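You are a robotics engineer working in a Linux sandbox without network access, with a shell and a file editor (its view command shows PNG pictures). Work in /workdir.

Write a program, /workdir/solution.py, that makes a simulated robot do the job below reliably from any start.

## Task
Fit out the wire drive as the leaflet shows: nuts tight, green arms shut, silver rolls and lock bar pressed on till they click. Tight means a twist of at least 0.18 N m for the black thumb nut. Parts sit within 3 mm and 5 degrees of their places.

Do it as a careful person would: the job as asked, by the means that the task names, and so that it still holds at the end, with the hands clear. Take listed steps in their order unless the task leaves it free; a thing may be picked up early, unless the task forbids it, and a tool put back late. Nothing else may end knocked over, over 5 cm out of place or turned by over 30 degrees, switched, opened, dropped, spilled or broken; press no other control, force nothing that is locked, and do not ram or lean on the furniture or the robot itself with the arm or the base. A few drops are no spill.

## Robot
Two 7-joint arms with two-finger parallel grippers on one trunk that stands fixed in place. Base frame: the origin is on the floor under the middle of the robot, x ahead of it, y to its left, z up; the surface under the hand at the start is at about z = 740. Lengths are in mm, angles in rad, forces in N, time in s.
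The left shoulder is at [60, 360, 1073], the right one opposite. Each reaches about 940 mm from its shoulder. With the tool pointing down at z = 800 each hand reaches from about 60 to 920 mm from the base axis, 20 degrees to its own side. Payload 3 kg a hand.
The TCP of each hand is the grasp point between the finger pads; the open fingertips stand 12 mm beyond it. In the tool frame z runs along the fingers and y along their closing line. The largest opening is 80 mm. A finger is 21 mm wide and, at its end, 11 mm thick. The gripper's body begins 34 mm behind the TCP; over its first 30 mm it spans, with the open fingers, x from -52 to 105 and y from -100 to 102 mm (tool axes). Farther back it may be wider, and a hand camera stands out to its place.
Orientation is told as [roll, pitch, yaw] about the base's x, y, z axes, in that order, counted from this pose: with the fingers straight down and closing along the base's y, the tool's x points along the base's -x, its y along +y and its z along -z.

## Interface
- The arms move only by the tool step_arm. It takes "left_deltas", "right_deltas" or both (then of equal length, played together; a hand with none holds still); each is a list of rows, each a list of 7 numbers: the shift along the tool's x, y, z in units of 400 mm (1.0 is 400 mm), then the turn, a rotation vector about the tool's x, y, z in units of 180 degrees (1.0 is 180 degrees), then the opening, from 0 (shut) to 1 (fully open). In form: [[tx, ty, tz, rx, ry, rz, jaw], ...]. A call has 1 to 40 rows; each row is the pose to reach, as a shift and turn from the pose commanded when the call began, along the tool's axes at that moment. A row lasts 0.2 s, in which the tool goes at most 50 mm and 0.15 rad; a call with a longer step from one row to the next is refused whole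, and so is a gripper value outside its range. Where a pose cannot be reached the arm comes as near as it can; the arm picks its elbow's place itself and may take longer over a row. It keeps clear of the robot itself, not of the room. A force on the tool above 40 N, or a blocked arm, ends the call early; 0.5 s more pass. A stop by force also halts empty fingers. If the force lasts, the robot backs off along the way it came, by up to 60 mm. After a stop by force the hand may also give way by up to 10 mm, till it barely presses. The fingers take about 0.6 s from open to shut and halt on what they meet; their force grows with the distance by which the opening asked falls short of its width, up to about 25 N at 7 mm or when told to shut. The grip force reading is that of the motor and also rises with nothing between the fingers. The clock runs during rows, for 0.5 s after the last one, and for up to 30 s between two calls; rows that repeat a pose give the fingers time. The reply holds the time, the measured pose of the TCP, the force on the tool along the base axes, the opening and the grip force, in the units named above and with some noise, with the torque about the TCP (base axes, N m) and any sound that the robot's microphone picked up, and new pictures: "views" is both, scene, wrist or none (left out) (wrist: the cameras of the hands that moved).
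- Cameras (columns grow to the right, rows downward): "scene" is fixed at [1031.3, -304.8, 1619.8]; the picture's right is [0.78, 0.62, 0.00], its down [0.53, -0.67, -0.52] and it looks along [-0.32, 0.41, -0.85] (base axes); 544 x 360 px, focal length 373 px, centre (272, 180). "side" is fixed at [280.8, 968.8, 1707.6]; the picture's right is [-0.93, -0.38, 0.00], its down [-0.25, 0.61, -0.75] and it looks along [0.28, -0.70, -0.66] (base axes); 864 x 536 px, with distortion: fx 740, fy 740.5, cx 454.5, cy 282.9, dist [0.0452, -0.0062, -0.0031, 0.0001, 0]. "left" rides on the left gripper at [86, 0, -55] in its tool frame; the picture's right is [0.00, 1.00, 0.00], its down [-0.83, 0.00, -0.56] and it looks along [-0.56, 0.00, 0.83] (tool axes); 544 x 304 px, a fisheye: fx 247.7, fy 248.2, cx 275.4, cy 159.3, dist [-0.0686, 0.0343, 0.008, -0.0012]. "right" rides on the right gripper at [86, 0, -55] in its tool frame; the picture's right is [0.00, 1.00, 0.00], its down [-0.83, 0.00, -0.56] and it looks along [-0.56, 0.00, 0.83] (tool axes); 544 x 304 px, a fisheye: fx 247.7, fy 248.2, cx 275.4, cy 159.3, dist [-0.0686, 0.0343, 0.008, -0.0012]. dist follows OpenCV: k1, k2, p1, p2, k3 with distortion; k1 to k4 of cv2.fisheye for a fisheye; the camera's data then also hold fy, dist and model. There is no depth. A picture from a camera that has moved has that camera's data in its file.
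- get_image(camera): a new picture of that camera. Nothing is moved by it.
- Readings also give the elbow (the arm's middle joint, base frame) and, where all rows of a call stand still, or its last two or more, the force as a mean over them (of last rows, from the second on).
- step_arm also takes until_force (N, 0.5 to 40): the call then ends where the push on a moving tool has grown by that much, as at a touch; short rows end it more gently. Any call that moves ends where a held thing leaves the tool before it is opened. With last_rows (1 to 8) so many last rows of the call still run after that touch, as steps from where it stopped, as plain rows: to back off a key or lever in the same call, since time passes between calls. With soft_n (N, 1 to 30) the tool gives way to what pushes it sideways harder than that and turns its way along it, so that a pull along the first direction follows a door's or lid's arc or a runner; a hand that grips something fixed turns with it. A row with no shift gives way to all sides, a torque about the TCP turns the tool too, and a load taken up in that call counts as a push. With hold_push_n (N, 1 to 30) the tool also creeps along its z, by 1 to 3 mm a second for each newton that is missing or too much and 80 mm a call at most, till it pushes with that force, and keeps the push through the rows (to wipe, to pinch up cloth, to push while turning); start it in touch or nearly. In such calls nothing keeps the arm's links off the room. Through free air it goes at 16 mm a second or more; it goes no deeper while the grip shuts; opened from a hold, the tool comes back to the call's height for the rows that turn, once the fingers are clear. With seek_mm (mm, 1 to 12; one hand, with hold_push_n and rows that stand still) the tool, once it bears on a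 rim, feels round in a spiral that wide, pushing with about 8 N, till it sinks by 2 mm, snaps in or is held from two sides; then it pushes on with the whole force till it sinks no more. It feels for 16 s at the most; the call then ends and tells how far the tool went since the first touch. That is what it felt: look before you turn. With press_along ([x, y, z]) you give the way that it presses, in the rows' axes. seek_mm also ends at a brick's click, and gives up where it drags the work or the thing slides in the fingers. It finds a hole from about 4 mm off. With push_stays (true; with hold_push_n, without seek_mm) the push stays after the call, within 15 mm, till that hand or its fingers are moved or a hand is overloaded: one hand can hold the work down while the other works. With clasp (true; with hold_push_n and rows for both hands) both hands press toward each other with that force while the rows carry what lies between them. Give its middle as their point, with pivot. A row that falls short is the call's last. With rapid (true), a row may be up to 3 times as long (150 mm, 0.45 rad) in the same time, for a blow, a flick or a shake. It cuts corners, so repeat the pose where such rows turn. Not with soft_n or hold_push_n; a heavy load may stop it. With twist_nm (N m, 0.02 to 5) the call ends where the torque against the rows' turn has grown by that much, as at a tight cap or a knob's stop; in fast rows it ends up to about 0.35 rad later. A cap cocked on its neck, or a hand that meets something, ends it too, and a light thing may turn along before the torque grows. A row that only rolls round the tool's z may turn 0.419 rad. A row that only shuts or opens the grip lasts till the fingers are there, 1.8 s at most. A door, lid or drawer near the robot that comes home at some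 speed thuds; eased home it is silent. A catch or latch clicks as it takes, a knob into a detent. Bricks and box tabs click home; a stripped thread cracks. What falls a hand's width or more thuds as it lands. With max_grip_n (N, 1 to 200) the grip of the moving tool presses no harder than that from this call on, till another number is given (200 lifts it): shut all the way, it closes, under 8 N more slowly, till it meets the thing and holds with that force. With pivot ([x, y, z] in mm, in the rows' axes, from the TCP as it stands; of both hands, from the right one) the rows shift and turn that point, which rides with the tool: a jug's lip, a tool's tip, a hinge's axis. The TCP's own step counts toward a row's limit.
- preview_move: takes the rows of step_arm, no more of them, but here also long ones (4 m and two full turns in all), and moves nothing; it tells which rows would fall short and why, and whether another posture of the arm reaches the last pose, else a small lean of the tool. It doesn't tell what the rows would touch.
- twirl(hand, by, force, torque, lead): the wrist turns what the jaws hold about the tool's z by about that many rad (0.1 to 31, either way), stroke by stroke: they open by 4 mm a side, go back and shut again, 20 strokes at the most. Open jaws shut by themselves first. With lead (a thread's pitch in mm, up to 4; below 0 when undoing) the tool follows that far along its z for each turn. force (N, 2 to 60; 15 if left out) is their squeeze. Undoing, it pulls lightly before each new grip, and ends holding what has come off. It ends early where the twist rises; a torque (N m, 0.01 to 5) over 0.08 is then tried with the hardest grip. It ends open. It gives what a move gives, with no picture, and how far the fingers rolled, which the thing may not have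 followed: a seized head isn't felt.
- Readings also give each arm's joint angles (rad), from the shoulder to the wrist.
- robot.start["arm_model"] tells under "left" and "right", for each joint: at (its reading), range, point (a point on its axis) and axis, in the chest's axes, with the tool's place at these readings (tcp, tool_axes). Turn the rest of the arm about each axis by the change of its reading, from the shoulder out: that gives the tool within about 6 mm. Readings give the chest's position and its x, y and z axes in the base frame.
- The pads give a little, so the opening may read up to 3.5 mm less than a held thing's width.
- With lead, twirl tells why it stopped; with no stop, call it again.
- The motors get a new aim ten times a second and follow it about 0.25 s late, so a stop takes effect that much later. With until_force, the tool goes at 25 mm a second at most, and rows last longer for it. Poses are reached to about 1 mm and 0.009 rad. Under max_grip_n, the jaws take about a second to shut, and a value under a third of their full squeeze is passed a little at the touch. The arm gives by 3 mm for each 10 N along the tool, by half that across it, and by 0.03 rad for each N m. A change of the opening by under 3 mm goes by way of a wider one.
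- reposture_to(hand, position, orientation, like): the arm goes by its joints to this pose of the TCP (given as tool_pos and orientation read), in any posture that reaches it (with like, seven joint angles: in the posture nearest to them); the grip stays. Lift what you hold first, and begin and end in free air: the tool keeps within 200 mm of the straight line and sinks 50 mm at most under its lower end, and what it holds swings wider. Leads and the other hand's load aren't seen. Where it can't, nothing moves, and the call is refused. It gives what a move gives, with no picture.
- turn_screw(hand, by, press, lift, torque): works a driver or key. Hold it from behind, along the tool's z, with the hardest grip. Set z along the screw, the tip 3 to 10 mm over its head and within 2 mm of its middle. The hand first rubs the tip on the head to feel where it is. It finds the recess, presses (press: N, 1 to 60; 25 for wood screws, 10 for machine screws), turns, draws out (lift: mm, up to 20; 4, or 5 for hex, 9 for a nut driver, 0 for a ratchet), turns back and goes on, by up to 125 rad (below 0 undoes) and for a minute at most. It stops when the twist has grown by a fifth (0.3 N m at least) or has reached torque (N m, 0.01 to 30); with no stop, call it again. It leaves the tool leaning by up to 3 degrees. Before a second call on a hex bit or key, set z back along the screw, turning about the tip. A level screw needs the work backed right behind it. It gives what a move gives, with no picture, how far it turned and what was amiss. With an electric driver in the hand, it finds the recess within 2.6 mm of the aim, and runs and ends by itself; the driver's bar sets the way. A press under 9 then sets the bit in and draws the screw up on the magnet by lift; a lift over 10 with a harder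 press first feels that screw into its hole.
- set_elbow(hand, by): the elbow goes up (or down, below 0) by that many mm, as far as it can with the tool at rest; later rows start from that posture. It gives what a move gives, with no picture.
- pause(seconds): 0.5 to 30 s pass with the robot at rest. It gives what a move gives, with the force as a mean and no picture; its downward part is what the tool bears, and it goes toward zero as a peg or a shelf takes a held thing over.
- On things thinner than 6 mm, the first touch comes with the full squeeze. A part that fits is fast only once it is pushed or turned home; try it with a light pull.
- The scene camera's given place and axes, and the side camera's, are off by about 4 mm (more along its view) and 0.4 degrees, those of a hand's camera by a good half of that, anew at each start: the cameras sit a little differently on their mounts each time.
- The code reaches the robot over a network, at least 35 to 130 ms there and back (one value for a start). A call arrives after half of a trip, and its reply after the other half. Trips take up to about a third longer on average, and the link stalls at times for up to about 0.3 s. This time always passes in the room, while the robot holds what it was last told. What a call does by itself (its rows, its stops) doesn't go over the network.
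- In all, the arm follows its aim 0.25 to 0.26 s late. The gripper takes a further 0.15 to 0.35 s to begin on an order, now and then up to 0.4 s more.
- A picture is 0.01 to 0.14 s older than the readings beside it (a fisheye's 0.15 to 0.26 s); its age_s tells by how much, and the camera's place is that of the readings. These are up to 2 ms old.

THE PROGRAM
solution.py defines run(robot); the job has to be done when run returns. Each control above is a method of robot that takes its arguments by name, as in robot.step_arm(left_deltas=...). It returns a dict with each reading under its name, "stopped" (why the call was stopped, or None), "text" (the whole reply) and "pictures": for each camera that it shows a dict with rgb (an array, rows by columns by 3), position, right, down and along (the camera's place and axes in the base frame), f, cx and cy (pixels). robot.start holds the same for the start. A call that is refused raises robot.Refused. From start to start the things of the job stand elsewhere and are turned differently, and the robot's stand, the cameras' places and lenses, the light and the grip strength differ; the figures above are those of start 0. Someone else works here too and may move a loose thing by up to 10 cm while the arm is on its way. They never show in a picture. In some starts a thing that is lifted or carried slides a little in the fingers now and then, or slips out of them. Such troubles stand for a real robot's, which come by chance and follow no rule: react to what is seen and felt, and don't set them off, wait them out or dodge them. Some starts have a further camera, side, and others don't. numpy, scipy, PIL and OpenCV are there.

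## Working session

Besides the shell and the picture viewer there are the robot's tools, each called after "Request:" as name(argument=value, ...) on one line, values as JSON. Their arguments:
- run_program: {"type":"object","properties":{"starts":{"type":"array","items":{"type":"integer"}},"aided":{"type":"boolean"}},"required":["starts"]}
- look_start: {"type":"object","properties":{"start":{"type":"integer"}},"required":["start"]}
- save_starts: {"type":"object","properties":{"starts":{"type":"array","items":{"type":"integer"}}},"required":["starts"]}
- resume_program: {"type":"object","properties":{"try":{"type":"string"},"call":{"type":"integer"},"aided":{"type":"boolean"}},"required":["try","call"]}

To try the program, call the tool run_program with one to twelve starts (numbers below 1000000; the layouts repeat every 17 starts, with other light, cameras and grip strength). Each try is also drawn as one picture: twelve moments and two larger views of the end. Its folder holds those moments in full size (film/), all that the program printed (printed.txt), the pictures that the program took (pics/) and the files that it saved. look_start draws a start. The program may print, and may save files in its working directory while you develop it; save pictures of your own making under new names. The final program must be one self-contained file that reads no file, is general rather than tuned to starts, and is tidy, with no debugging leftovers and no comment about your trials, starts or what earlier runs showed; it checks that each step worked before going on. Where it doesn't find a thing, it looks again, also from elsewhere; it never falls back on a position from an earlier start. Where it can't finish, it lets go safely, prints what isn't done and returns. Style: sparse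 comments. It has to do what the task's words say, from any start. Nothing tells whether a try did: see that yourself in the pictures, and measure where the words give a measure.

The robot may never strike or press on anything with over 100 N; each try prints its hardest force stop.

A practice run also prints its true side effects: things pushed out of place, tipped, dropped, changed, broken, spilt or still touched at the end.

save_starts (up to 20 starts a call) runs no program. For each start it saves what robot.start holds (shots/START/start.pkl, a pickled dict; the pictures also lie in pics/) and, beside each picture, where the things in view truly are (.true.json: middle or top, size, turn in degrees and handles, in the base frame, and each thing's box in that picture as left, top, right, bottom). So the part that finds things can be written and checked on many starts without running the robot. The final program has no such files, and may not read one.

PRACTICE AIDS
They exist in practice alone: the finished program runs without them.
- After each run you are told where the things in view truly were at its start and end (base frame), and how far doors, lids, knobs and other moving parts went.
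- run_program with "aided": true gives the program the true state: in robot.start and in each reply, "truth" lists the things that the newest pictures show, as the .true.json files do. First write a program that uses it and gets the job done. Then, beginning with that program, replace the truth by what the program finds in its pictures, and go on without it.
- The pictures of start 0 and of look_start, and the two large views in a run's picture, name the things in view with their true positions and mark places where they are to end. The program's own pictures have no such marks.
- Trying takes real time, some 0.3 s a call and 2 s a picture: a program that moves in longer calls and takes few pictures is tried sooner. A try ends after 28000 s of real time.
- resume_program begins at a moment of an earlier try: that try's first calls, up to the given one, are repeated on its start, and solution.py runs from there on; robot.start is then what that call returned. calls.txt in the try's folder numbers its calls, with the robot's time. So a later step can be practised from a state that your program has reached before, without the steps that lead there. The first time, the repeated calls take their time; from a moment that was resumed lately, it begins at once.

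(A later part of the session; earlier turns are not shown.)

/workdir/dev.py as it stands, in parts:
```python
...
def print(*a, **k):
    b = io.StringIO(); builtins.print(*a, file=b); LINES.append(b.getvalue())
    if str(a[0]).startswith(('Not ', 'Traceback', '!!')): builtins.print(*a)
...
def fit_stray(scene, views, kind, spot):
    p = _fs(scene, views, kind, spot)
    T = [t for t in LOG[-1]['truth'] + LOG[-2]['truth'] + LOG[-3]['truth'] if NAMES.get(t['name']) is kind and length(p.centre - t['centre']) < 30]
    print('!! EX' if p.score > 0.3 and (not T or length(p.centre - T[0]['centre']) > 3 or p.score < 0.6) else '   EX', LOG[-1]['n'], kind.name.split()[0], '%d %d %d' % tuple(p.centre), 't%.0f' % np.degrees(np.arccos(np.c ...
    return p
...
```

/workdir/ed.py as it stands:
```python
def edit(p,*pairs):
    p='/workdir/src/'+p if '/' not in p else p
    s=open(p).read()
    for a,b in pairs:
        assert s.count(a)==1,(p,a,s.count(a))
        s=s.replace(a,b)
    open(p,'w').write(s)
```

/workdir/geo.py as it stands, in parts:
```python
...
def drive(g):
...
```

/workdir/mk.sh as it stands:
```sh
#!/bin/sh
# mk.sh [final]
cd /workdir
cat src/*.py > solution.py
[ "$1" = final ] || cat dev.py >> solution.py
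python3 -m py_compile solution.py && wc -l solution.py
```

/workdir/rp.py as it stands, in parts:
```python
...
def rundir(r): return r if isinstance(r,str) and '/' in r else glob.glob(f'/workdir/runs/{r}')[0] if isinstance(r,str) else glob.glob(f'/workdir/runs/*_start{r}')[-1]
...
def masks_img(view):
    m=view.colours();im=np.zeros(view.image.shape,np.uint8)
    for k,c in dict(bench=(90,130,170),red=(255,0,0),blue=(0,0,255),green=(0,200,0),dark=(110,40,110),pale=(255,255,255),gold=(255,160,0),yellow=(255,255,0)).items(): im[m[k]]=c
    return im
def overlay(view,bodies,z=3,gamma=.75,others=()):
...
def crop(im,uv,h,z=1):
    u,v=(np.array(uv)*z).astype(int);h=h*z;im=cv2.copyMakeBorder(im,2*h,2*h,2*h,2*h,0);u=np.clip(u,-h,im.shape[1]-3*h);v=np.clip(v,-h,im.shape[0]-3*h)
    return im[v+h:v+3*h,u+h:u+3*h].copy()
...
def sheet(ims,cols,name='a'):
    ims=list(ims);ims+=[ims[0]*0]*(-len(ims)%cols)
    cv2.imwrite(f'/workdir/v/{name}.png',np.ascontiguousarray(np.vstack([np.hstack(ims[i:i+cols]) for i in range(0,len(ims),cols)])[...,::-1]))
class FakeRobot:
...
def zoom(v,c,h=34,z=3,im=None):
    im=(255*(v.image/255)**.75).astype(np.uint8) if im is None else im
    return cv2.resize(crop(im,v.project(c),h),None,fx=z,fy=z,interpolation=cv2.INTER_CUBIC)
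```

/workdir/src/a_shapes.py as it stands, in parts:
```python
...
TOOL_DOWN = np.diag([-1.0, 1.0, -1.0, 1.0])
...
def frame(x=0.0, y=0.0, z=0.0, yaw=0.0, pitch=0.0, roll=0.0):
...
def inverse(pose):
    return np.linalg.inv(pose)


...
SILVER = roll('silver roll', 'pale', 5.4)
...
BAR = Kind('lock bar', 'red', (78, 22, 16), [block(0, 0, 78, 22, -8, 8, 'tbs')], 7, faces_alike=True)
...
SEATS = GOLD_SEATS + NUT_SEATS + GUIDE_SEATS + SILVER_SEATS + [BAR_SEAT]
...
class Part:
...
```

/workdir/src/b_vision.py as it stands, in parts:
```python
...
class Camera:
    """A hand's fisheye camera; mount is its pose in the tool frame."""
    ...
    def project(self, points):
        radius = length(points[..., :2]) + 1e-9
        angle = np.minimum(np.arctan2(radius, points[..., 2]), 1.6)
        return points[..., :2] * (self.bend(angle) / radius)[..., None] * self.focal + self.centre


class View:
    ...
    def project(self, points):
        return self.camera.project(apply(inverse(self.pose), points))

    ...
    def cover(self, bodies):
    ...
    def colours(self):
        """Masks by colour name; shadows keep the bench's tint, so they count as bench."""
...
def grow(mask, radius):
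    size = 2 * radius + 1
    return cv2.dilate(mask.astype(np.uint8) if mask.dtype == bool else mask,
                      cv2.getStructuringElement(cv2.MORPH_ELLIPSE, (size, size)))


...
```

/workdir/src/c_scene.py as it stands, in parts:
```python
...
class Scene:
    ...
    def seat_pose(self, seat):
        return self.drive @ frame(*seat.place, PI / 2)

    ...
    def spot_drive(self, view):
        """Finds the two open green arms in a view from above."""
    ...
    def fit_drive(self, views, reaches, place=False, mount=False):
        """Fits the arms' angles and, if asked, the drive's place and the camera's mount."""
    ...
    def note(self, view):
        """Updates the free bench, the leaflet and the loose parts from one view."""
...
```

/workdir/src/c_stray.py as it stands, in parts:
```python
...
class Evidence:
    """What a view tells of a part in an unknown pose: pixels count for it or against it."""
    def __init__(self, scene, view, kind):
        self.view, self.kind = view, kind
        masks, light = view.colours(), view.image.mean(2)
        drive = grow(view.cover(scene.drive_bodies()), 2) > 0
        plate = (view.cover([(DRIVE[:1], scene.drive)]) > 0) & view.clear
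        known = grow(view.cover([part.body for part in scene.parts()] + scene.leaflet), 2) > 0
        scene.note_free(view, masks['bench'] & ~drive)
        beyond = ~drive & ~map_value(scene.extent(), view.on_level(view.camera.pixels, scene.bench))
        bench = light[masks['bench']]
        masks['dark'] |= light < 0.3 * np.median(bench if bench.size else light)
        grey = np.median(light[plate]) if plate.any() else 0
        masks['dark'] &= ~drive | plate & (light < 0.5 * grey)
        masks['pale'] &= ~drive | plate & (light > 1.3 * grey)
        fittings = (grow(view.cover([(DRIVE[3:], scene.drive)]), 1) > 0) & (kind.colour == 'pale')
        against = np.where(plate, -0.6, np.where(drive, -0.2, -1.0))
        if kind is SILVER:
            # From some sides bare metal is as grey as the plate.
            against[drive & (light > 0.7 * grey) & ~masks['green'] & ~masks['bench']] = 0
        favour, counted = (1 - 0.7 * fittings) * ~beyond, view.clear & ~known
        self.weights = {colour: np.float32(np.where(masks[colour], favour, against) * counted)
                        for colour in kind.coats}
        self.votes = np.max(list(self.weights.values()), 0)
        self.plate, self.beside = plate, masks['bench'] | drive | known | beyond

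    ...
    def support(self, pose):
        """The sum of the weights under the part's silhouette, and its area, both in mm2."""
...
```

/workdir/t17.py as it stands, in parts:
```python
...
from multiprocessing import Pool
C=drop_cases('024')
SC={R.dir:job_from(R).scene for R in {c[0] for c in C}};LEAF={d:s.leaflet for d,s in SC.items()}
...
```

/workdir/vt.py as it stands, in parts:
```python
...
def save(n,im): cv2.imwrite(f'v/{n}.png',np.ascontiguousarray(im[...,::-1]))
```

View /workdir/v/a.png

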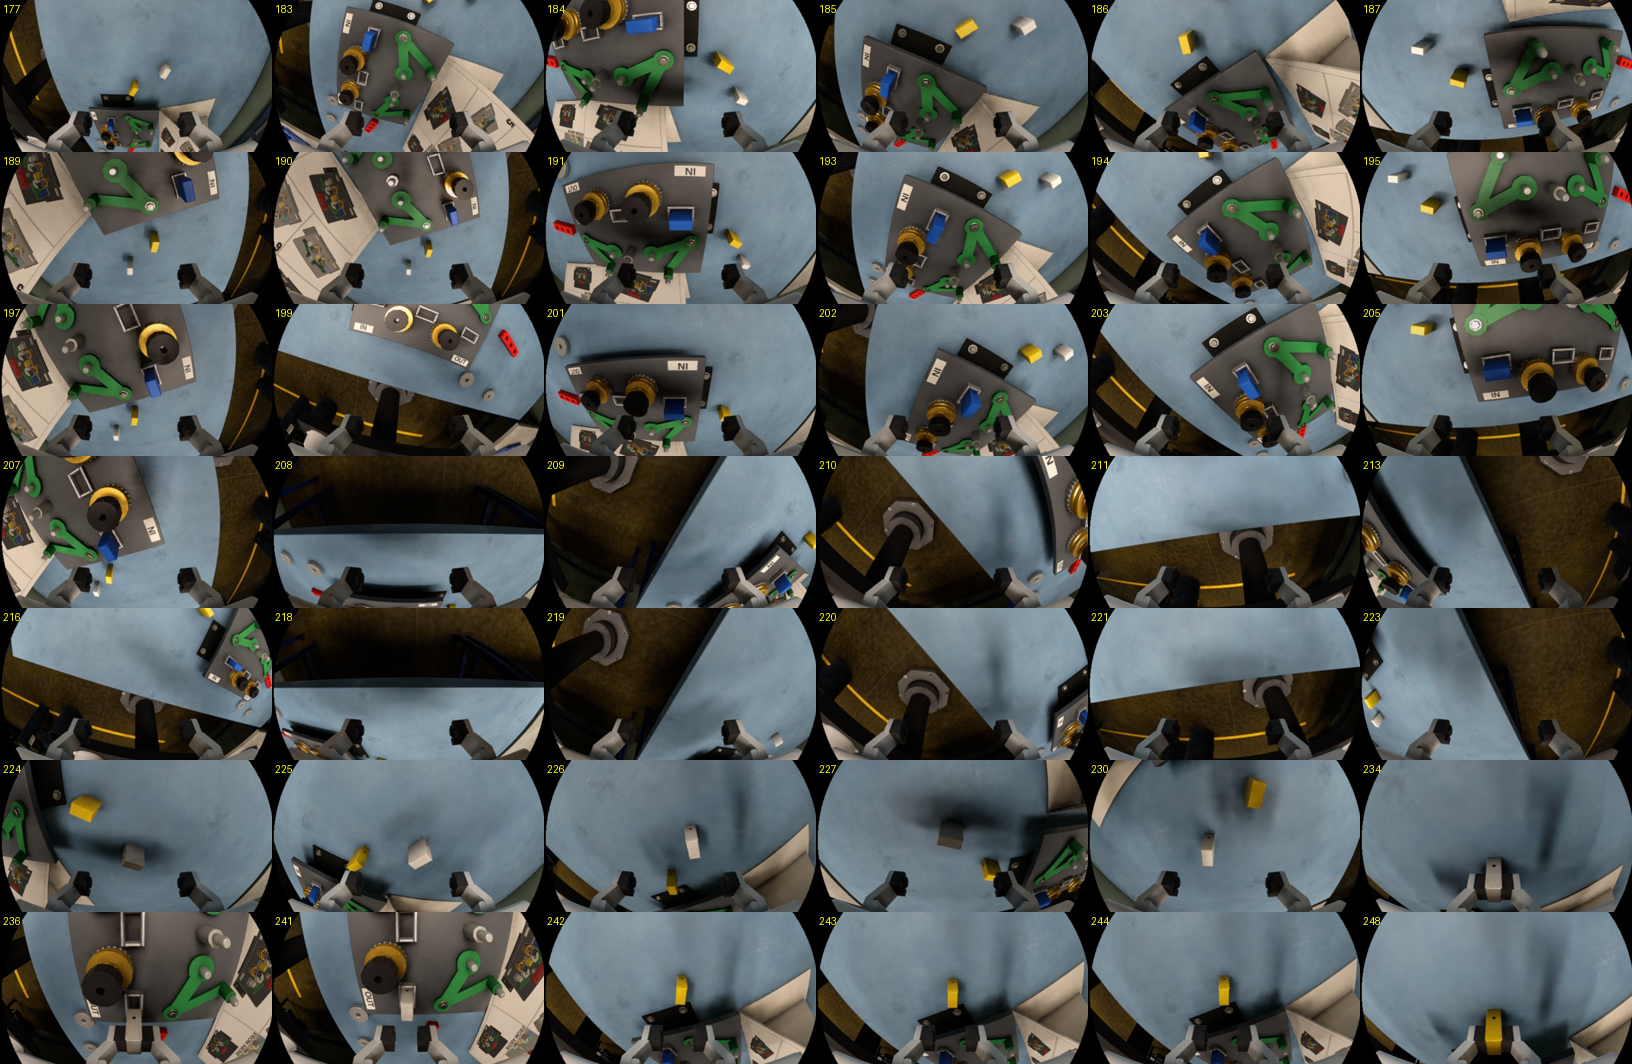

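```bash
cd /workdir && cat > un.py <<'E'
from rp import *
from PIL import Image
class Plain:
    """An unaided try, rebuilt from its pictures."""
    def __init__(s,r,hand='left'):
        s.dir=rundir(r);st=FakeRobot().start
        roll,pitch,yaw=st[hand+'_orientation']
        s.nominal=Camera(st['pictures'][hand],frame(*st[hand+'_tool_pos'],yaw,pitch,roll)@TOOL_DOWN).mount
        s.files={int(f.split('/')[-1][:3]):f for f in glob.glob(f'{s.dir}/pics/*_{hand}.png')}
        s.ns=sorted(s.files);s.hand=hand
        pic,tool=s.pic(s.ns[1]);s.cam=Camera(pic,tool)
        sc=s.scene=Scene(740.);vs=[s.view(n) for n in s.ns[1:7]]
        sc.spot_drive(vs[0]);sc.fit_drive(vs[:1],(6,4,2),place=True);sc.note(vs[0])
        print('drive',sc.fit_drive(vs,(8,5,3,2,2),place=True,mount=True),sc.drive[:3,3])
        sc.loose,sc.paper_edge=[],sc.paper_edge[:0]
        for n in s.ns[1:9]: sc.note(s.view(n))
    def pic(s,n):
        f=s.files[n];p=json.load(open(f[:-3]+'json'));p['rgb']=np.array(Image.open(f).convert('RGB'))
        pose=frame(*p['position']);pose[:3,:3]=Rotation.from_matrix(np.array([p['right'],p['down'],p['along']]).T).as_matrix()
        return p,pose@inverse(s.nominal)
    def view(s,n,opening=80):
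        p,tool=s.pic(n);return View(s.cam,p['rgb'],tool,opening)
E
cat > t35.py <<'E'
from un import *
R=Plain('040_start312');sc=R.scene
sc.loose=[p for p in sc.loose if p.kind in (YELLOW,SILVER,BAR)]
for s in SEATS[:5]: sc.fitted[s]=Part(s.kind,sc.seat_pose(s))
ims=[]
for ns in ((130,131,132,133,136),(224,225,226,227,230)):
    vs=[R.view(n) for n in ns]
    p=fit_stray(sc,vs,WHITE,np.array([839,267,750.]));print(p.centre,p.score,p.upright)
    for v in vs:
        e=Evidence(sc,v,WHITE);t,a=e.support(p.pose);m=v.colours();c=v.cover([p.body])>0;L=v.image.mean(2)
        print(round(t/a,2),'light',np.percentile(L[c],[10,50,90]),'ring',np.median(L[(grow(c,12)>grow(c,4))]),'level',np.percentile(L[m['bench']],60),{k:round(x[c].mean(),2) for k,x in m.items() if x[c].any()})
        ims+=[crop(overlay(v,[p.body],2),v.project(p.centre),60,2),zoom(v,p.centre,60,2,masks_img(v))]
sheet(ims[0::2][:5]+ims[1::2][:5],5)
E
OMP_NUM_THREADS=1 OPENBLAS_NUM_THREADS=1 python3 t35.py
```

```text
drive 0.84998274 [759.95  50.99 779.07]
[840.88 267.57 756.07] 0.5703965981342012 True
0.07 light [46.55 68.65 84.18] ring 75.661804 level 124.95086 {'bench': np.float64(0.11), 'dark': np.float64(0.87), 'pale': np.float64(0.54)}
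0.83 light [ 80.76 138.59 188.28] ring 95.47411 level 131.43855 {'bench': np.float64(0.08), 'dark': np.float64(0.13), 'pale': np.float64(0.92)}
0.87 light [ 90.03 166.72 204.68] ring 91.48267 level 135.63249 {'bench': np.float64(0.05), 'dark': np.float64(0.1), 'pale': np.float64(0.94)}
-0.89 light [21.61 45.63 68.51] ring 94.83472 level 129.9558 {'bench': np.float64(0.15), 'dark': np.float64(0.83), 'pale': np.float64(0.06)}
0.54 light [ 42.46 106.14 181.59] ring 94.92081 level 114.48536 {'bench': np.float64(0.08), 'dark': np.float64(0.31), 'pale': np.float64(0.77)}
[841.27 267.55 756.07] 0.5238661597154661 True
0.03 light [44.64 65.25 77.98] ring 65.99011 level 114.811165 {'bench': np.float64(0.1), 'yellow': np.float64(0.02), 'dark': np.float64(0.89), 'pale': np.float64(0.51), 'gold': np.float64(0.02)}
0.83 light [ 79.84 141.76 187.17] ring 95.98212 level 129.9973 {'bench': np.float64(0.08), 'dark': np.float64(0.13), 'pale': np.float64(0.92)}
0.89 light [ 77.3  143.81 176.44] ring 78.39313 level 115.66102 {'bench': np.float64(0.05), 'dark': np.float64(0.1), 'pale': np.float64(0.94)}
-0.89 light [17.22 39.28 57.01] ring 85.868286 level 117.21559 {'bench': np.float64(0.1), 'dark': np.float64(0.86), 'pale': np.float64(0.05)}
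0.55 light [ 43.35 109.23 182.49] ring 99.88691 level 119.38593 {'bench': np.float64(0.08), 'dark': np.float64(0.32), 'pale': np.float64(0.77)}
```

View /workdir/v/a.png

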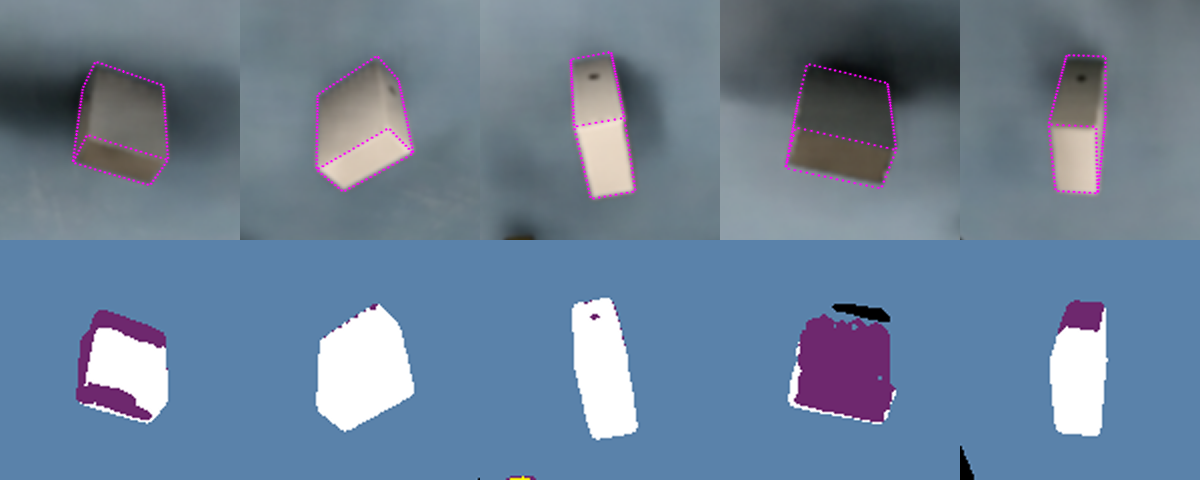

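```bash
cd /workdir && export OMP_NUM_THREADS=1 OPENBLAS_NUM_THREADS=1 && sed -e "s/^C=drop_cases('024')/C=[c for c in drop_cases('024') if c[1].colour=='pale']/" -e "s/if r\[1\] or float.*: print/if 1: print/" t17.py > t36.py && python3 t36.py > o0.txt && python3 - <<'E'
from ed import edit
edit('c_stray.py',("""        if kind is SILVER:
            # From some""","""        if kind.colour == 'pale':
            # In the hand's shadow a pale part looks dark.
            against[masks['dark'] & ~drive & ~beyond] = 0
        if kind is SILVER:
            # From some"""))
E
python3 t36.py > o1.txt; paste o0.txt o1.txt | cut -c1-170; python3 t35.py | grep True
```

```text
0 white guide z752 e[-0.1  0.2 -0.7] t90/90 s0.75 9s	0 white guide z752 e[-0.1  0.1 -0.7] t90/90 s0.79 7s
1 silver roll z746 e[ 0.5 -0.1  0.1] t0/0 s0.79 6s	1 silver roll z746 e[ 0.6  0.1 -0.7] t180/0 s0.84 7s
2 white guide z757 e[0.3 0.2 2. ] t0/0 s0.53 8s	2 white guide z757 e[0.3 0.2 2. ] t0/0 s0.58 8s
3 silver roll z746 e[-0.5  0.2  2. ] t180/0 s0.83 7s	3 silver roll z746 e[-0.5  0.2  2. ] t180/0 s0.86 5s
4 white guide z757 e[0.1 0.2 0.6] t0/0 s0.70 7s	4 white guide z757 e[0.1 0.2 0.6] t0/0 s0.75 6s
5 silver roll z786 e[-0.3 -0.1  0.6] t0/180 s0.67 5s	5 silver roll z786 e[-0.3 -0.1  0.6] t0/180 s0.67 5s
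6 white guide z797 e[ 0.  -0.3 -1.1] t0/0 s0.61 8s	6 white guide z797 e[ 0.  -0.3 -1.1] t0/0 s0.61 6s
7 silver roll z786 e[-0.2 -0.1 -1.1] t0/0 s0.66 7s	7 silver roll z786 e[-0.2 -0.1 -1.1] t0/0 s0.66 5s
[840.88 267.57 756.07] 0.7218994447496823 True
[841.27 267.55 756.07] 0.6767471189431558 True
```

```bash
cd /workdir && ./mk.sh final && cp solution.py old/final_041.py
```

```text
1734 solution.py
```

Request:
run_program(starts=[318,319,320,321,322,323,324,325,326,327,328,329])

```text
start 318: the program ran to its end; ended at 1054 s after 237 calls; force stops 0; side effects: none; picture: runs/041_start318/film.png
truly, at the start (base frame, mm): gold drive roll middle [638.0, 239.0, 746.0], turned -122.0 degrees; gold drive roll middle [612.0, 307.0, 746.0], turned -83.0 degrees; blue wire guide middle [820.0, 389.0, 757.0], turned -98.0 degrees; yellow wire guide middle [767.0, 315.0, 757.0], turned -80.0 degrees; white wire guide middle [801.0, 267.0, 757.0], turned -117.0 degrees; black thumb nut middle [739.0, 271.0, 752.0], turned -85.0 degrees; silver pressure roll middle [615.0, -164.0, 746.0], turned -75.0 degrees; black thumb nut middle [714.0, 356.0, 752.0], turned -78.0 degrees; silver pressure roll middle [716.0, -233.0, 746.0], turned -115.0 degrees; red lock bar middle [832.0, -196.0, 748.0], turned -88.0 degrees; right pressure arm middle [789.0, -12.0, 787.0], turned to 45.0 degrees (shut 0.0, open 45.0); left pressure arm middle [789.0, 112.0, 787.0], turned to 45.0 degrees (shut 0.0, open 45.0)
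truly, at the end (base frame, mm): gold drive roll middle [695.0, 14.0, 792.0], turned -167.0 degrees; gold drive roll middle [694.0, 86.0, 792.0], turned -123.0 degrees; blue wire guide middle [715.0, 128.0, 797.0], turned -90.0 degrees; yellow wire guide middle [715.0, 50.0, 797.0], turned -90.0 degrees; white wire guide middle [715.0, -28.0, 797.0], turned -90.0 degrees; black thumb nut middle [695.0, 14.0, 810.0], turned -127.0 degrees; silver pressure roll middle [736.0, 86.0, 792.0], turned -30.0 degrees; black thumb nut middle [695.0, 86.0, 810.0], turned -143.0 degrees; silver pressure roll middle [735.0, 14.0, 792.0], turned -62.0 degrees; red lock bar middle [779.0, 50.0, 812.0], turned -90.0 degrees
truly, parts that move: right pressure arm turns from 0 (shut) to 45 (open) degrees: 45 at the start, -0 to 45 on the way, -0 at the end; left pressure arm turns from 0 (shut) to 45 (open) degrees: 45 at the start, -0 to 45 on the way, 0 at the end
The right gold roll slipped out of the fingers
The left thumb nut is tight: 0.40 N m
The right thumb nut is tight: 0.45 N m
The blue guide slipped out of the fingers
The wire drive is fitted out

start 319: the program ran to its end; ended at 928 s after 221 calls; force stops 0; side effects: none; picture: runs/041_start319/film.png
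truly, at the start (base frame, mm): gold drive roll middle [634.0, 219.0, 746.0], turned -76.0 degrees; gold drive roll middle [583.0, 350.0, 746.0], turned -95.0 degrees; blue wire guide middle [775.0, 308.0, 757.0], turned -124.0 degrees; yellow wire guide middle [939.0, 241.0, 757.0], turned -98.0 degrees; white wire guide middle [806.0, 202.0, 757.0], turned -76.0 degrees; black thumb nut middle [753.0, 255.0, 752.0], turned -75.0 degrees; silver pressure roll middle [639.0, -141.0, 746.0], turned -104.0 degrees; black thumb nut middle [812.0, 377.0, 752.0], turned -80.0 degrees; silver pressure roll middle [601.0, -245.0, 746.0], turned -115.0 degrees; red lock bar middle [782.0, -169.0, 748.0], turned -123.0 degrees; right pressure arm middle [789.0, -12.0, 787.0], turned to 45.0 degrees (shut 0.0, open 45.0); left pressure arm middle [789.0, 112.0, 787.0], turned to 45.0 degrees (shut 0.0, open 45.0)
truly, at the end (base frame, mm): gold drive roll middle [695.0, 86.0, 792.0], turned -116.0 degrees; gold drive roll middle [694.0, 14.0, 792.0], turned -135.0 degrees; blue wire guide middle [715.0, 128.0, 797.0], turned -90.0 degrees; yellow wire guide middle [715.0, 50.0, 797.0], turned -90.0 degrees; white wire guide middle [715.0, -28.0, 797.0], turned -90.0 degrees; black thumb nut middle [695.0, 86.0, 810.0], turned -136.0 degrees; silver pressure roll middle [736.0, 86.0, 792.0], turned -44.0 degrees; black thumb nut middle [694.0, 14.0, 810.0], turned -142.0 degrees; silver pressure roll middle [736.0, 14.0, 792.0], turned -65.0 degrees; red lock bar middle [779.0, 50.0, 812.0], turned -90.0 degrees
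truly, parts that move: right pressure arm turns from 0 (shut) to 45 (open) degrees: 45 at the start, -0 to 45 on the way, 0.2 at the end; left pressure arm turns from 0 (shut) to 45 (open) degrees: 45 at the start, -0 to 45 on the way, 0.3 at the end
The left thumb nut is tight: 0.45 N m
The right thumb nut is tight: 0.45 N m
The grasp of a yellow guide failed
The wire drive is fitted out

start 320: the program ran to its end; ended at 1065 s after 255 calls; force stops 0; side effects: none; picture: runs/041_start320/film.png
truly, at the start (base frame, mm): gold drive roll middle [649.0, 187.0, 746.0], turned -111.0 degrees; gold drive roll middle [705.0, 348.0, 746.0], turned -67.0 degrees; blue wire guide middle [827.0, 383.0, 757.0], turned -90.0 degrees; yellow wire guide middle [847.0, 204.0, 757.0], turned -62.0 degrees; white wire guide middle [828.0, 263.0, 757.0], turned -51.0 degrees; black thumb nut middle [760.0, 267.0, 752.0], turned -99.0 degrees; silver pressure roll middle [608.0, -69.0, 746.0], turned -103.0 degrees; black thumb nut middle [683.0, 260.0, 752.0], turned -92.0 degrees; silver pressure roll middle [727.0, -188.0, 746.0], turned -85.0 degrees; red lock bar middle [793.0, -132.0, 748.0], turned -106.0 degrees; right pressure arm middle [789.0, -12.0, 787.0], turned to 45.0 degrees (shut 0.0, open 45.0); left pressure arm middle [789.0, 112.0, 787.0], turned to 45.0 degrees (shut 0.0, open 45.0)
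truly, at the end (base frame, mm): gold drive roll middle [694.0, 14.0, 792.0], turned -142.0 degrees; gold drive roll middle [695.0, 86.0, 792.0], turned -107.0 degrees; blue wire guide middle [715.0, 128.0, 797.0], turned -90.0 degrees; yellow wire guide middle [715.0, 50.0, 797.0], turned -90.0 degrees; white wire guide middle [715.0, -28.0, 797.0], turned -90.0 degrees; black thumb nut middle [694.0, 86.0, 810.0], turned -168.0 degrees; silver pressure roll middle [736.0, 86.0, 792.0], turned -93.0 degrees; black thumb nut middle [695.0, 14.0, 810.0], turned -153.0 degrees; silver pressure roll middle [736.0, 14.0, 792.0], turned -25.0 degrees; red lock bar middle [779.0, 50.0, 812.0], turned -90.0 degrees
truly, parts that move: right pressure arm turns from 0 (shut) to 45 (open) degrees: 45 at the start, -0 to 45 on the way, 0.3 at the end; left pressure arm turns from 0 (shut) to 45 (open) degrees: 45 at the start, -0 to 45 on the way, 0.4 at the end
The right gold roll slipped out of the fingers
The left thumb nut is tight: 0.45 N m
The right thumb nut is tight: 0.45 N m
The yellow guide slipped out of the fingers
The wire drive is fitted out

start 321: the program ran to its end; ended at 1045 s after 250 calls; force stops 0; side effects: none; picture: runs/041_start321/film.png
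truly, at the start (base frame, mm): gold drive roll middle [677.0, 241.0, 746.0], turned -120.0 degrees; gold drive roll middle [689.0, 310.0, 746.0], turned -66.0 degrees; blue wire guide middle [860.0, 417.0, 757.0], turned -118.0 degrees; yellow wire guide middle [814.0, 284.0, 757.0], turned -109.0 degrees; white wire guide middle [774.0, 267.0, 757.0], turned -83.0 degrees; black thumb nut middle [736.0, 234.0, 752.0], turned -87.0 degrees; silver pressure roll middle [668.0, -131.0, 746.0], turned -103.0 degrees; black thumb nut middle [770.0, 318.0, 752.0], turned -101.0 degrees; silver pressure roll middle [693.0, -275.0, 746.0], turned -71.0 degrees; red lock bar middle [767.0, -148.0, 748.0], turned -102.0 degrees; right pressure arm middle [789.0, -12.0, 787.0], turned to 45.0 degrees (shut 0.0, open 45.0); left pressure arm middle [789.0, 112.0, 787.0], turned to 45.0 degrees (shut 0.0, open 45.0)
truly, at the end (base frame, mm): gold drive roll middle [695.0, 86.0, 792.0], turned -160.0 degrees; gold drive roll middle [695.0, 14.0, 792.0], turned -106.0 degrees; blue wire guide middle [715.0, 128.0, 797.0], turned -90.0 degrees; yellow wire guide middle [715.0, 50.0, 797.0], turned -90.0 degrees; white wire guide middle [715.0, -28.0, 797.0], turned -90.0 degrees; black thumb nut middle [694.0, 14.0, 810.0], turned -109.0 degrees; silver pressure roll middle [736.0, 86.0, 792.0], turned -33.0 degrees; black thumb nut middle [695.0, 86.0, 810.0], turned -166.0 degrees; silver pressure roll middle [736.0, 14.0, 792.0], turned -19.0 degrees; red lock bar middle [779.0, 50.0, 812.0], turned -90.0 degrees
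truly, parts that move: right pressure arm turns from 0 (shut) to 45 (open) degrees: 45 at the start, -0 to 45 on the way, 0.3 at the end; left pressure arm turns from 0 (shut) to 45 (open) degrees: 45 at the start, -0 to 45 on the way, 0.3 at the end
The left thumb nut is tight: 0.45 N m
The right thumb nut is tight: 0.45 N m
The yellow guide slipped out of the fingers
The yellow guide slipped out of the fingers
The wire drive is fitted out

start 322: the program ran to its end; ended at 853 s after 197 calls; force stops 1, the hardest at 40 N; side effects: none; picture: runs/041_start322/film.png
truly, at the start (base frame, mm): gold drive roll middle [622.0, 239.0, 746.0], turned -56.0 degrees; gold drive roll middle [695.0, 325.0, 746.0], turned -74.0 degrees; blue wire guide middle [750.0, 371.0, 757.0], turned -90.0 degrees; yellow wire guide middle [944.0, 286.0, 757.0], turned -59.0 degrees; white wire guide middle [781.0, 228.0, 757.0], turned -109.0 degrees; black thumb nut middle [735.0, 250.0, 752.0], turned -96.0 degrees; silver pressure roll middle [662.0, -154.0, 746.0], turned -97.0 degrees; black thumb nut middle [794.0, 351.0, 752.0], turned -118.0 degrees; silver pressure roll middle [598.0, -155.0, 746.0], turned -68.0 degrees; red lock bar middle [831.0, -168.0, 748.0], turned -71.0 degrees; right pressure arm middle [789.0, -12.0, 787.0], turned to 45.0 degrees (shut 0.0, open 45.0); left pressure arm middle [789.0, 112.0, 787.0], turned to 45.0 degrees (shut 0.0, open 45.0)
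truly, at the end (base frame, mm): gold drive roll middle [695.0, 14.0, 792.0], turned -116.0 degrees; gold drive roll middle [695.0, 86.0, 792.0], turned -113.0 degrees; blue wire guide middle [715.0, 128.0, 797.0], turned -90.0 degrees; yellow wire guide middle [715.0, 50.0, 797.0], turned -90.0 degrees; white wire guide middle [715.0, -28.0, 797.0], turned -90.0 degrees; black thumb nut middle [694.0, 86.0, 810.0], turned -157.0 degrees; silver pressure roll middle [736.0, 14.0, 792.0], turned -47.0 degrees; black thumb nut middle [694.0, 14.0, 810.0], turned 178.0 degrees; silver pressure roll middle [736.0, 86.0, 792.0], turned -17.0 degrees; red lock bar middle [779.0, 50.0, 812.0], turned -90.0 degrees
truly, parts that move: right pressure arm turns from 0 (shut) to 45 (open) degrees: 45 at the start, -0 to 45 on the way, 0.3 at the end; left pressure arm turns from 0 (shut) to 45 (open) degrees: 45 at the start, -0 to 45 on the way, 0.2 at the end
The grasp of a gold roll failed
The left thumb nut is tight: 0.45 N m
The right thumb nut is tight: 0.45 N m
The wire drive is fitted out

start 323: the program ran to its end; ended at 828 s after 189 calls; force stops 0; side effects: none; picture: runs/041_start323/film.png
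truly, at the start (base frame, mm): gold drive roll middle [670.0, 233.0, 746.0], turned -106.0 degrees; gold drive roll middle [651.0, 325.0, 746.0], turned -126.0 degrees; blue wire guide middle [817.0, 384.0, 757.0], turned -59.0 degrees; yellow wire guide middle [809.0, 328.0, 757.0], turned -64.0 degrees; white wire guide middle [745.0, 261.0, 757.0], turned -56.0 degrees; black thumb nut middle [633.0, 138.0, 752.0], turned -82.0 degrees; silver pressure roll middle [604.0, -101.0, 746.0], turned -110.0 degrees; black thumb nut middle [898.0, 238.0, 752.0], turned -95.0 degrees; silver pressure roll middle [640.0, -203.0, 746.0], turned -99.0 degrees; red lock bar middle [821.0, -116.0, 748.0], turned -112.0 degrees; right pressure arm middle [789.0, -12.0, 787.0], turned to 45.0 degrees (shut 0.0, open 45.0); left pressure arm middle [789.0, 112.0, 787.0], turned to 45.0 degrees (shut 0.0, open 45.0)
truly, at the end (base frame, mm): gold drive roll middle [695.0, 86.0, 792.0], turned -146.0 degrees; gold drive roll middle [694.0, 14.0, 792.0], turned -167.0 degrees; blue wire guide middle [715.0, 128.0, 797.0], turned -90.0 degrees; yellow wire guide middle [715.0, 50.0, 797.0], turned -90.0 degrees; white wire guide middle [715.0, -28.0, 797.0], turned -90.0 degrees; black thumb nut middle [694.0, 86.0, 810.0], turned -145.0 degrees; silver pressure roll middle [736.0, 86.0, 792.0], turned -100.0 degrees; black thumb nut middle [695.0, 14.0, 810.0], turned 109.0 degrees; silver pressure roll middle [735.0, 14.0, 792.0], turned -38.0 degrees; red lock bar middle [779.0, 50.0, 812.0], turned -90.0 degrees
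truly, parts that move: right pressure arm turns from 0 (shut) to 45 (open) degrees: 45 at the start, -0 to 45 on the way, -0 at the end; left pressure arm turns from 0 (shut) to 45 (open) degrees: 45 at the start, -0 to 45 on the way, 0.4 at the end
The left thumb nut is tight: 0.45 N m
The right thumb nut is tight: 0.45 N m
The wire drive is fitted out

start 324: the program ran to its end; ended at 862 s after 207 calls; force stops 0; side effects: none; picture: runs/041_start324/film.png
truly, at the start (base frame, mm): gold drive roll middle [704.0, 237.0, 746.0], turned -71.0 degrees; gold drive roll middle [761.0, 390.0, 746.0], turned -109.0 degrees; blue wire guide middle [821.0, 396.0, 757.0], turned -90.0 degrees; yellow wire guide middle [769.0, 263.0, 757.0], turned -75.0 degrees; white wire guide middle [825.0, 296.0, 757.0], turned -88.0 degrees; black thumb nut middle [841.0, 194.0, 752.0], turned -119.0 degrees; silver pressure roll middle [606.0, -136.0, 746.0], turned -96.0 degrees; black thumb nut middle [770.0, 326.0, 752.0], turned -105.0 degrees; silver pressure roll middle [726.0, -290.0, 746.0], turned -95.0 degrees; red lock bar middle [820.0, -126.0, 748.0], turned -56.0 degrees; right pressure arm middle [789.0, -12.0, 787.0], turned to 45.0 degrees (shut 0.0, open 45.0); left pressure arm middle [789.0, 112.0, 787.0], turned to 45.0 degrees (shut 0.0, open 45.0)
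truly, at the end (base frame, mm): gold drive roll middle [695.0, 86.0, 792.0], turned -101.0 degrees; gold drive roll middle [694.0, 14.0, 792.0], turned -149.0 degrees; blue wire guide middle [715.0, 128.0, 797.0], turned -90.0 degrees; yellow wire guide middle [715.0, 50.0, 797.0], turned -90.0 degrees; white wire guide middle [715.0, -28.0, 797.0], turned -90.0 degrees; black thumb nut middle [695.0, 14.0, 810.0], turned -162.0 degrees; silver pressure roll middle [736.0, 86.0, 792.0], turned -36.0 degrees; black thumb nut middle [694.0, 86.0, 810.0], turned -166.0 degrees; silver pressure roll middle [736.0, 14.0, 792.0], turned -45.0 degrees; red lock bar middle [779.0, 50.0, 812.0], turned -90.0 degrees
truly, parts that move: right pressure arm turns from 0 (shut) to 45 (open) degrees: 45 at the start, -0 to 45 on the way, 0.3 at the end; left pressure arm turns from 0 (shut) to 45 (open) degrees: 45 at the start, -0 to 45 on the way, 0.4 at the end
The left thumb nut is tight: 0.45 N m
The right thumb nut is tight: 0.45 N m
The wire drive is fitted out

start 325: the program ran to its end; ended at 843 s after 194 calls; force stops 0; side effects: none; picture: runs/041_start325/film.png
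truly, at the start (base frame, mm): gold drive roll middle [628.0, 269.0, 746.0], turned -79.0 degrees; gold drive roll middle [600.0, 343.0, 746.0], turned -99.0 degrees; blue wire guide middle [839.0, 357.0, 757.0], turned -126.0 degrees; yellow wire guide middle [911.0, 292.0, 757.0], turned -117.0 degrees; white wire guide middle [824.0, 265.0, 757.0], turned -106.0 degrees; black thumb nut middle [743.0, 222.0, 752.0], turned -107.0 degrees; silver pressure roll middle [616.0, -114.0, 746.0], turned -81.0 degrees; black thumb nut middle [760.0, 322.0, 752.0], turned -61.0 degrees; silver pressure roll middle [599.0, -247.0, 746.0], turned -126.0 degrees; red lock bar middle [681.0, -217.0, 748.0], turned -100.0 degrees; right pressure arm middle [789.0, -12.0, 787.0], turned to 45.0 degrees (shut 0.0, open 45.0); left pressure arm middle [789.0, 112.0, 787.0], turned to 45.0 degrees (shut 0.0, open 45.0)
truly, at the end (base frame, mm): gold drive roll middle [695.0, 86.0, 792.0], turned -118.0 degrees; gold drive roll middle [695.0, 14.0, 792.0], turned -139.0 degrees; blue wire guide middle [715.0, 128.0, 797.0], turned -90.0 degrees; yellow wire guide middle [715.0, 50.0, 797.0], turned -90.0 degrees; white wire guide middle [715.0, -28.0, 797.0], turned -90.0 degrees; black thumb nut middle [694.0, 86.0, 810.0], turned -169.0 degrees; silver pressure roll middle [736.0, 86.0, 792.0], turned -1.0 degrees; black thumb nut middle [694.0, 14.0, 810.0], turned -122.0 degrees; silver pressure roll middle [736.0, 14.0, 792.0], turned -77.0 degrees; red lock bar middle [779.0, 50.0, 812.0], turned -90.0 degrees
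truly, parts that move: right pressure arm turns from 0 (shut) to 45 (open) degrees: 45 at the start, -0 to 45 on the way, 0.2 at the end; left pressure arm turns from 0 (shut) to 45 (open) degrees: 45 at the start, -0 to 45 on the way, 0.6 at the end
The left thumb nut is tight: 0.45 N m
The right thumb nut is tight: 0.45 N m
The wire drive is fitted out

start 326: the program ran to its end; ended at 849 s after 186 calls; force stops 0; side effects: none; picture: runs/041_start326/film.png
truly, at the start (base frame, mm): gold drive roll middle [598.0, 196.0, 746.0], turned -97.0 degrees; gold drive roll middle [696.0, 278.0, 746.0], turned -84.0 degrees; blue wire guide middle [743.0, 387.0, 757.0], turned -75.0 degrees; yellow wire guide middle [732.0, 337.0, 757.0], turned -76.0 degrees; white wire guide middle [798.0, 214.0, 757.0], turned -79.0 degrees; black thumb nut middle [774.0, 269.0, 752.0], turned -116.0 degrees; silver pressure roll middle [617.0, -60.0, 746.0], turned -85.0 degrees; black thumb nut middle [790.0, 369.0, 752.0], turned -78.0 degrees; silver pressure roll middle [666.0, -125.0, 746.0], turned -84.0 degrees; red lock bar middle [725.0, -235.0, 748.0], turned -108.0 degrees; right pressure arm middle [789.0, -12.0, 787.0], turned to 45.0 degrees (shut 0.0, open 45.0); left pressure arm middle [789.0, 112.0, 787.0], turned to 45.0 degrees (shut 0.0, open 45.0)
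truly, at the end (base frame, mm): gold drive roll middle [694.0, 86.0, 792.0], turned -137.0 degrees; gold drive roll middle [695.0, 14.0, 792.0], turned -116.0 degrees; blue wire guide middle [715.0, 128.0, 797.0], turned -90.0 degrees; yellow wire guide middle [715.0, 50.0, 797.0], turned -90.0 degrees; white wire guide middle [715.0, -28.0, 797.0], turned -90.0 degrees; black thumb nut middle [694.0, 86.0, 810.0], turned -178.0 degrees; silver pressure roll middle [735.0, 14.0, 792.0], turned -81.0 degrees; black thumb nut middle [694.0, 14.0, 810.0], turned -139.0 degrees; silver pressure roll middle [736.0, 86.0, 792.0], turned -13.0 degrees; red lock bar middle [779.0, 50.0, 812.0], turned -90.0 degrees
truly, parts that move: right pressure arm turns from 0 (shut) to 45 (open) degrees: 45 at the start, -0 to 45 on the way, -0 at the end; left pressure arm turns from 0 (shut) to 45 (open) degrees: 45 at the start, -0 to 45 on the way, 0.3 at the end
The right gold roll slipped out of the fingers
The left thumb nut is tight: 0.45 N m
The right thumb nut is tight: 0.45 N m
The wire drive is fitted out

start 327: the program ran to its end; ended at 801 s after 174 calls; force stops 0; side effects: none; picture: runs/041_start327/film.png
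truly, at the start (base frame, mm): gold drive roll middle [616.0, 126.0, 746.0], turned -84.0 degrees; gold drive roll middle [649.0, 345.0, 746.0], turned -68.0 degrees; blue wire guide middle [738.0, 427.0, 757.0], turned -66.0 degrees; yellow wire guide middle [785.0, 269.0, 757.0], turned -66.0 degrees; white wire guide middle [845.0, 225.0, 757.0], turned -101.0 degrees; black thumb nut middle [671.0, 236.0, 752.0], turned -74.0 degrees; silver pressure roll middle [615.0, -148.0, 746.0], turned -81.0 degrees; black thumb nut middle [729.0, 332.0, 752.0], turned -117.0 degrees; silver pressure roll middle [698.0, -265.0, 746.0], turned -103.0 degrees; red lock bar middle [797.0, -130.0, 748.0], turned -123.0 degrees; right pressure arm middle [789.0, -12.0, 787.0], turned to 45.0 degrees (shut 0.0, open 45.0); left pressure arm middle [789.0, 112.0, 787.0], turned to 45.0 degrees (shut 0.0, open 45.0)
truly, at the end (base frame, mm): gold drive roll middle [694.0, 14.0, 792.0], turned -165.0 degrees; gold drive roll middle [694.0, 86.0, 792.0], turned -105.0 degrees; blue wire guide middle [715.0, 128.0, 797.0], turned -90.0 degrees; yellow wire guide middle [715.0, 50.0, 797.0], turned -90.0 degrees; white wire guide middle [715.0, -28.0, 797.0], turned -90.0 degrees; black thumb nut middle [694.0, 86.0, 810.0], turned -135.0 degrees; silver pressure roll middle [736.0, 86.0, 792.0], turned -30.0 degrees; black thumb nut middle [694.0, 14.0, 810.0], turned -179.0 degrees; silver pressure roll middle [736.0, 14.0, 792.0], turned -53.0 degrees; red lock bar middle [779.0, 50.0, 812.0], turned -90.0 degrees
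truly, parts that move: right pressure arm turns from 0 (shut) to 45 (open) degrees: 45 at the start, -0 to 45 on the way, 0.3 at the end; left pressure arm turns from 0 (shut) to 45 (open) degrees: 45 at the start, -0 to 45 on the way, 0.4 at the end
The left thumb nut is tight: 0.45 N m
The right thumb nut is tight: 0.45 N m
The wire drive is fitted out

start 328: the program ran to its end; ended at 882 s after 209 calls; force stops 0; side effects: none; picture: runs/041_start328/film.png
truly, at the start (base frame, mm): gold drive roll middle [685.0, 271.0, 746.0], turned -79.0 degrees; gold drive roll middle [643.0, 338.0, 746.0], turned -64.0 degrees; blue wire guide middle [800.0, 310.0, 757.0], turned -121.0 degrees; yellow wire guide middle [837.0, 324.0, 757.0], turned -86.0 degrees; white wire guide middle [848.0, 261.0, 757.0], turned -114.0 degrees; black thumb nut middle [782.0, 223.0, 752.0], turned -80.0 degrees; silver pressure roll middle [722.0, -154.0, 746.0], turned -73.0 degrees; black thumb nut middle [864.0, 200.0, 752.0], turned -92.0 degrees; silver pressure roll middle [622.0, -231.0, 746.0], turned -77.0 degrees; red lock bar middle [834.0, -212.0, 748.0], turned -77.0 degrees; right pressure arm middle [789.0, -12.0, 787.0], turned to 45.0 degrees (shut 0.0, open 45.0); left pressure arm middle [789.0, 112.0, 787.0], turned to 45.0 degrees (shut 0.0, open 45.0)
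truly, at the end (base frame, mm): gold drive roll middle [695.0, 86.0, 792.0], turned -119.0 degrees; gold drive roll middle [695.0, 14.0, 792.0], turned -104.0 degrees; blue wire guide middle [715.0, 128.0, 797.0], turned -90.0 degrees; yellow wire guide middle [715.0, 50.0, 797.0], turned -90.0 degrees; white wire guide middle [715.0, -28.0, 797.0], turned -90.0 degrees; black thumb nut middle [694.0, 86.0, 810.0], turned -141.0 degrees; silver pressure roll middle [736.0, 86.0, 792.0], turned -13.0 degrees; black thumb nut middle [694.0, 14.0, 810.0], turned 114.0 degrees; silver pressure roll middle [736.0, 14.0, 792.0], turned -27.0 degrees; red lock bar middle [779.0, 50.0, 812.0], turned -90.0 degrees
truly, parts that move: right pressure arm turns from 0 (shut) to 45 (open) degrees: 45 at the start, -0 to 45 on the way, 0.5 at the end; left pressure arm turns from 0 (shut) to 45 (open) degrees: 45 at the start, -0 to 45 on the way, 0.3 at the end
The left thumb nut is tight: 0.45 N m
The right thumb nut is tight: 0.45 N m
The wire drive is fitted out

start 329: the program ran to its end; ended at 815 s after 181 calls; force stops 0; side effects: none; picture: runs/041_start329/film.png
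truly, at the start (base frame, mm): gold drive roll middle [619.0, 236.0, 746.0], turned -54.0 degrees; gold drive roll middle [713.0, 237.0, 746.0], turned -92.0 degrees; blue wire guide middle [861.0, 351.0, 757.0], turned -120.0 degrees; yellow wire guide middle [776.0, 220.0, 757.0], turned -117.0 degrees; white wire guide middle [839.0, 267.0, 757.0], turned -115.0 degrees; black thumb nut middle [777.0, 271.0, 752.0], turned -115.0 degrees; silver pressure roll middle [623.0, -98.0, 746.0], turned -61.0 degrees; black thumb nut middle [656.0, 316.0, 752.0], turned -117.0 degrees; silver pressure roll middle [604.0, -204.0, 746.0], turned -126.0 degrees; red lock bar middle [755.0, -162.0, 748.0], turned -103.0 degrees; right pressure arm middle [789.0, -12.0, 787.0], turned to 45.0 degrees (shut 0.0, open 45.0); left pressure arm middle [789.0, 112.0, 787.0], turned to 45.0 degrees (shut 0.0, open 45.0); leaflet middle [971.0, -62.0, 873.0], turned -82.0 degrees
truly, at the end (base frame, mm): gold drive roll middle [694.0, 86.0, 792.0], turned -94.0 degrees; gold drive roll middle [694.0, 13.0, 792.0], turned -122.0 degrees; blue wire guide middle [715.0, 128.0, 797.0], turned -90.0 degrees; yellow wire guide middle [715.0, 50.0, 797.0], turned -90.0 degrees; white wire guide middle [715.0, -28.0, 797.0], turned -90.0 degrees; black thumb nut middle [694.0, 86.0, 810.0], turned -176.0 degrees; silver pressure roll middle [736.0, 14.0, 792.0], turned 29.0 degrees; black thumb nut middle [695.0, 14.0, 810.0], turned -178.0 degrees; silver pressure roll middle [735.0, 86.0, 792.0], turned -77.0 degrees; red lock bar middle [779.0, 50.0, 812.0], turned -90.0 degrees
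truly, parts that move: right pressure arm turns from 0 (shut) to 45 (open) degrees: 45 at the start, -0 to 45 on the way, 0.3 at the end; left pressure arm turns from 0 (shut) to 45 (open) degrees: 45 at the start, -0 to 45 on the way, -0 at the end
The left thumb nut is tight: 0.45 N m
The right thumb nut is tight: 0.45 N m
The wire drive is fitted out
```

```bash
cd /workdir && grep -v "step_arm$\|twirl$\|set_elbow$" runs/041_start322/calls.txt | head -20 | cut -c1-200; sed -n 12,40p runs/041_start322/calls.txt | tr '\n' ';'; cat > sh.py <<'E'
import glob,sys,json,numpy as np
from PIL import Image, ImageDraw
def row(run,lo,hi):
    out=[]
    for f in sorted(glob.glob(f'runs/{run}/pics/*.png')):
        n=int(f.split('/')[-1][:3])
        if lo<=n<=hi and ('left' in f or 'right' in f):
            im=Image.open(f).convert('RGB').resize((340,190));p=json.load(open(f[:-3]+'json'))['position']
            ImageDraw.Draw(im).text((3,3),f.split('/')[-1][:5]+' %d %d %d'%tuple(p),fill='yellow');out.append(np.array(im))
    return out
a=sys.argv[1:];ims=[i for k in range(0,len(a),3) for i in row(a[k],int(a[k+1]),int(a[k+2]))]
ims+=[ims[0]*0]*(-len(ims)%4)
Image.fromarray(np.vstack([np.hstack(ims[k:k+4]) for k in range(0,len(ims),4)])).save('v/a.png');print(len(ims))
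E
python3 sh.py 041_start322 12 48
```

```text
12 63.2 s step_arm;13 66.5 s step_arm;14 70.9 s step_arm;15 75.6 s step_arm;16 78.9 s step_arm;17 81.8 s step_arm;18 83.4 s step_arm;19 85.0 s step_arm;20 88.5 s step_arm;21 93.5 s step_arm;22 94.9 s step_arm;23 95.7 s step_arm;24 97.5 s step_arm;25 100.3 s step_arm;26 103.0 s step_arm;27 106.1 s step_arm;28 107.9 s step_arm;29 109.1 s step_arm;30 112.1 s step_arm;31 115.0 s step_arm;32 117.9 s step_arm;33 120.8 s step_arm;34 123.6 s step_arm;35 129.2 s step_arm;36 132.8 s step_arm;37 146.5 s step_arm;38 148.1 s step_arm;39 149.7 s step_arm;40 151.1 s step_arm;16
```

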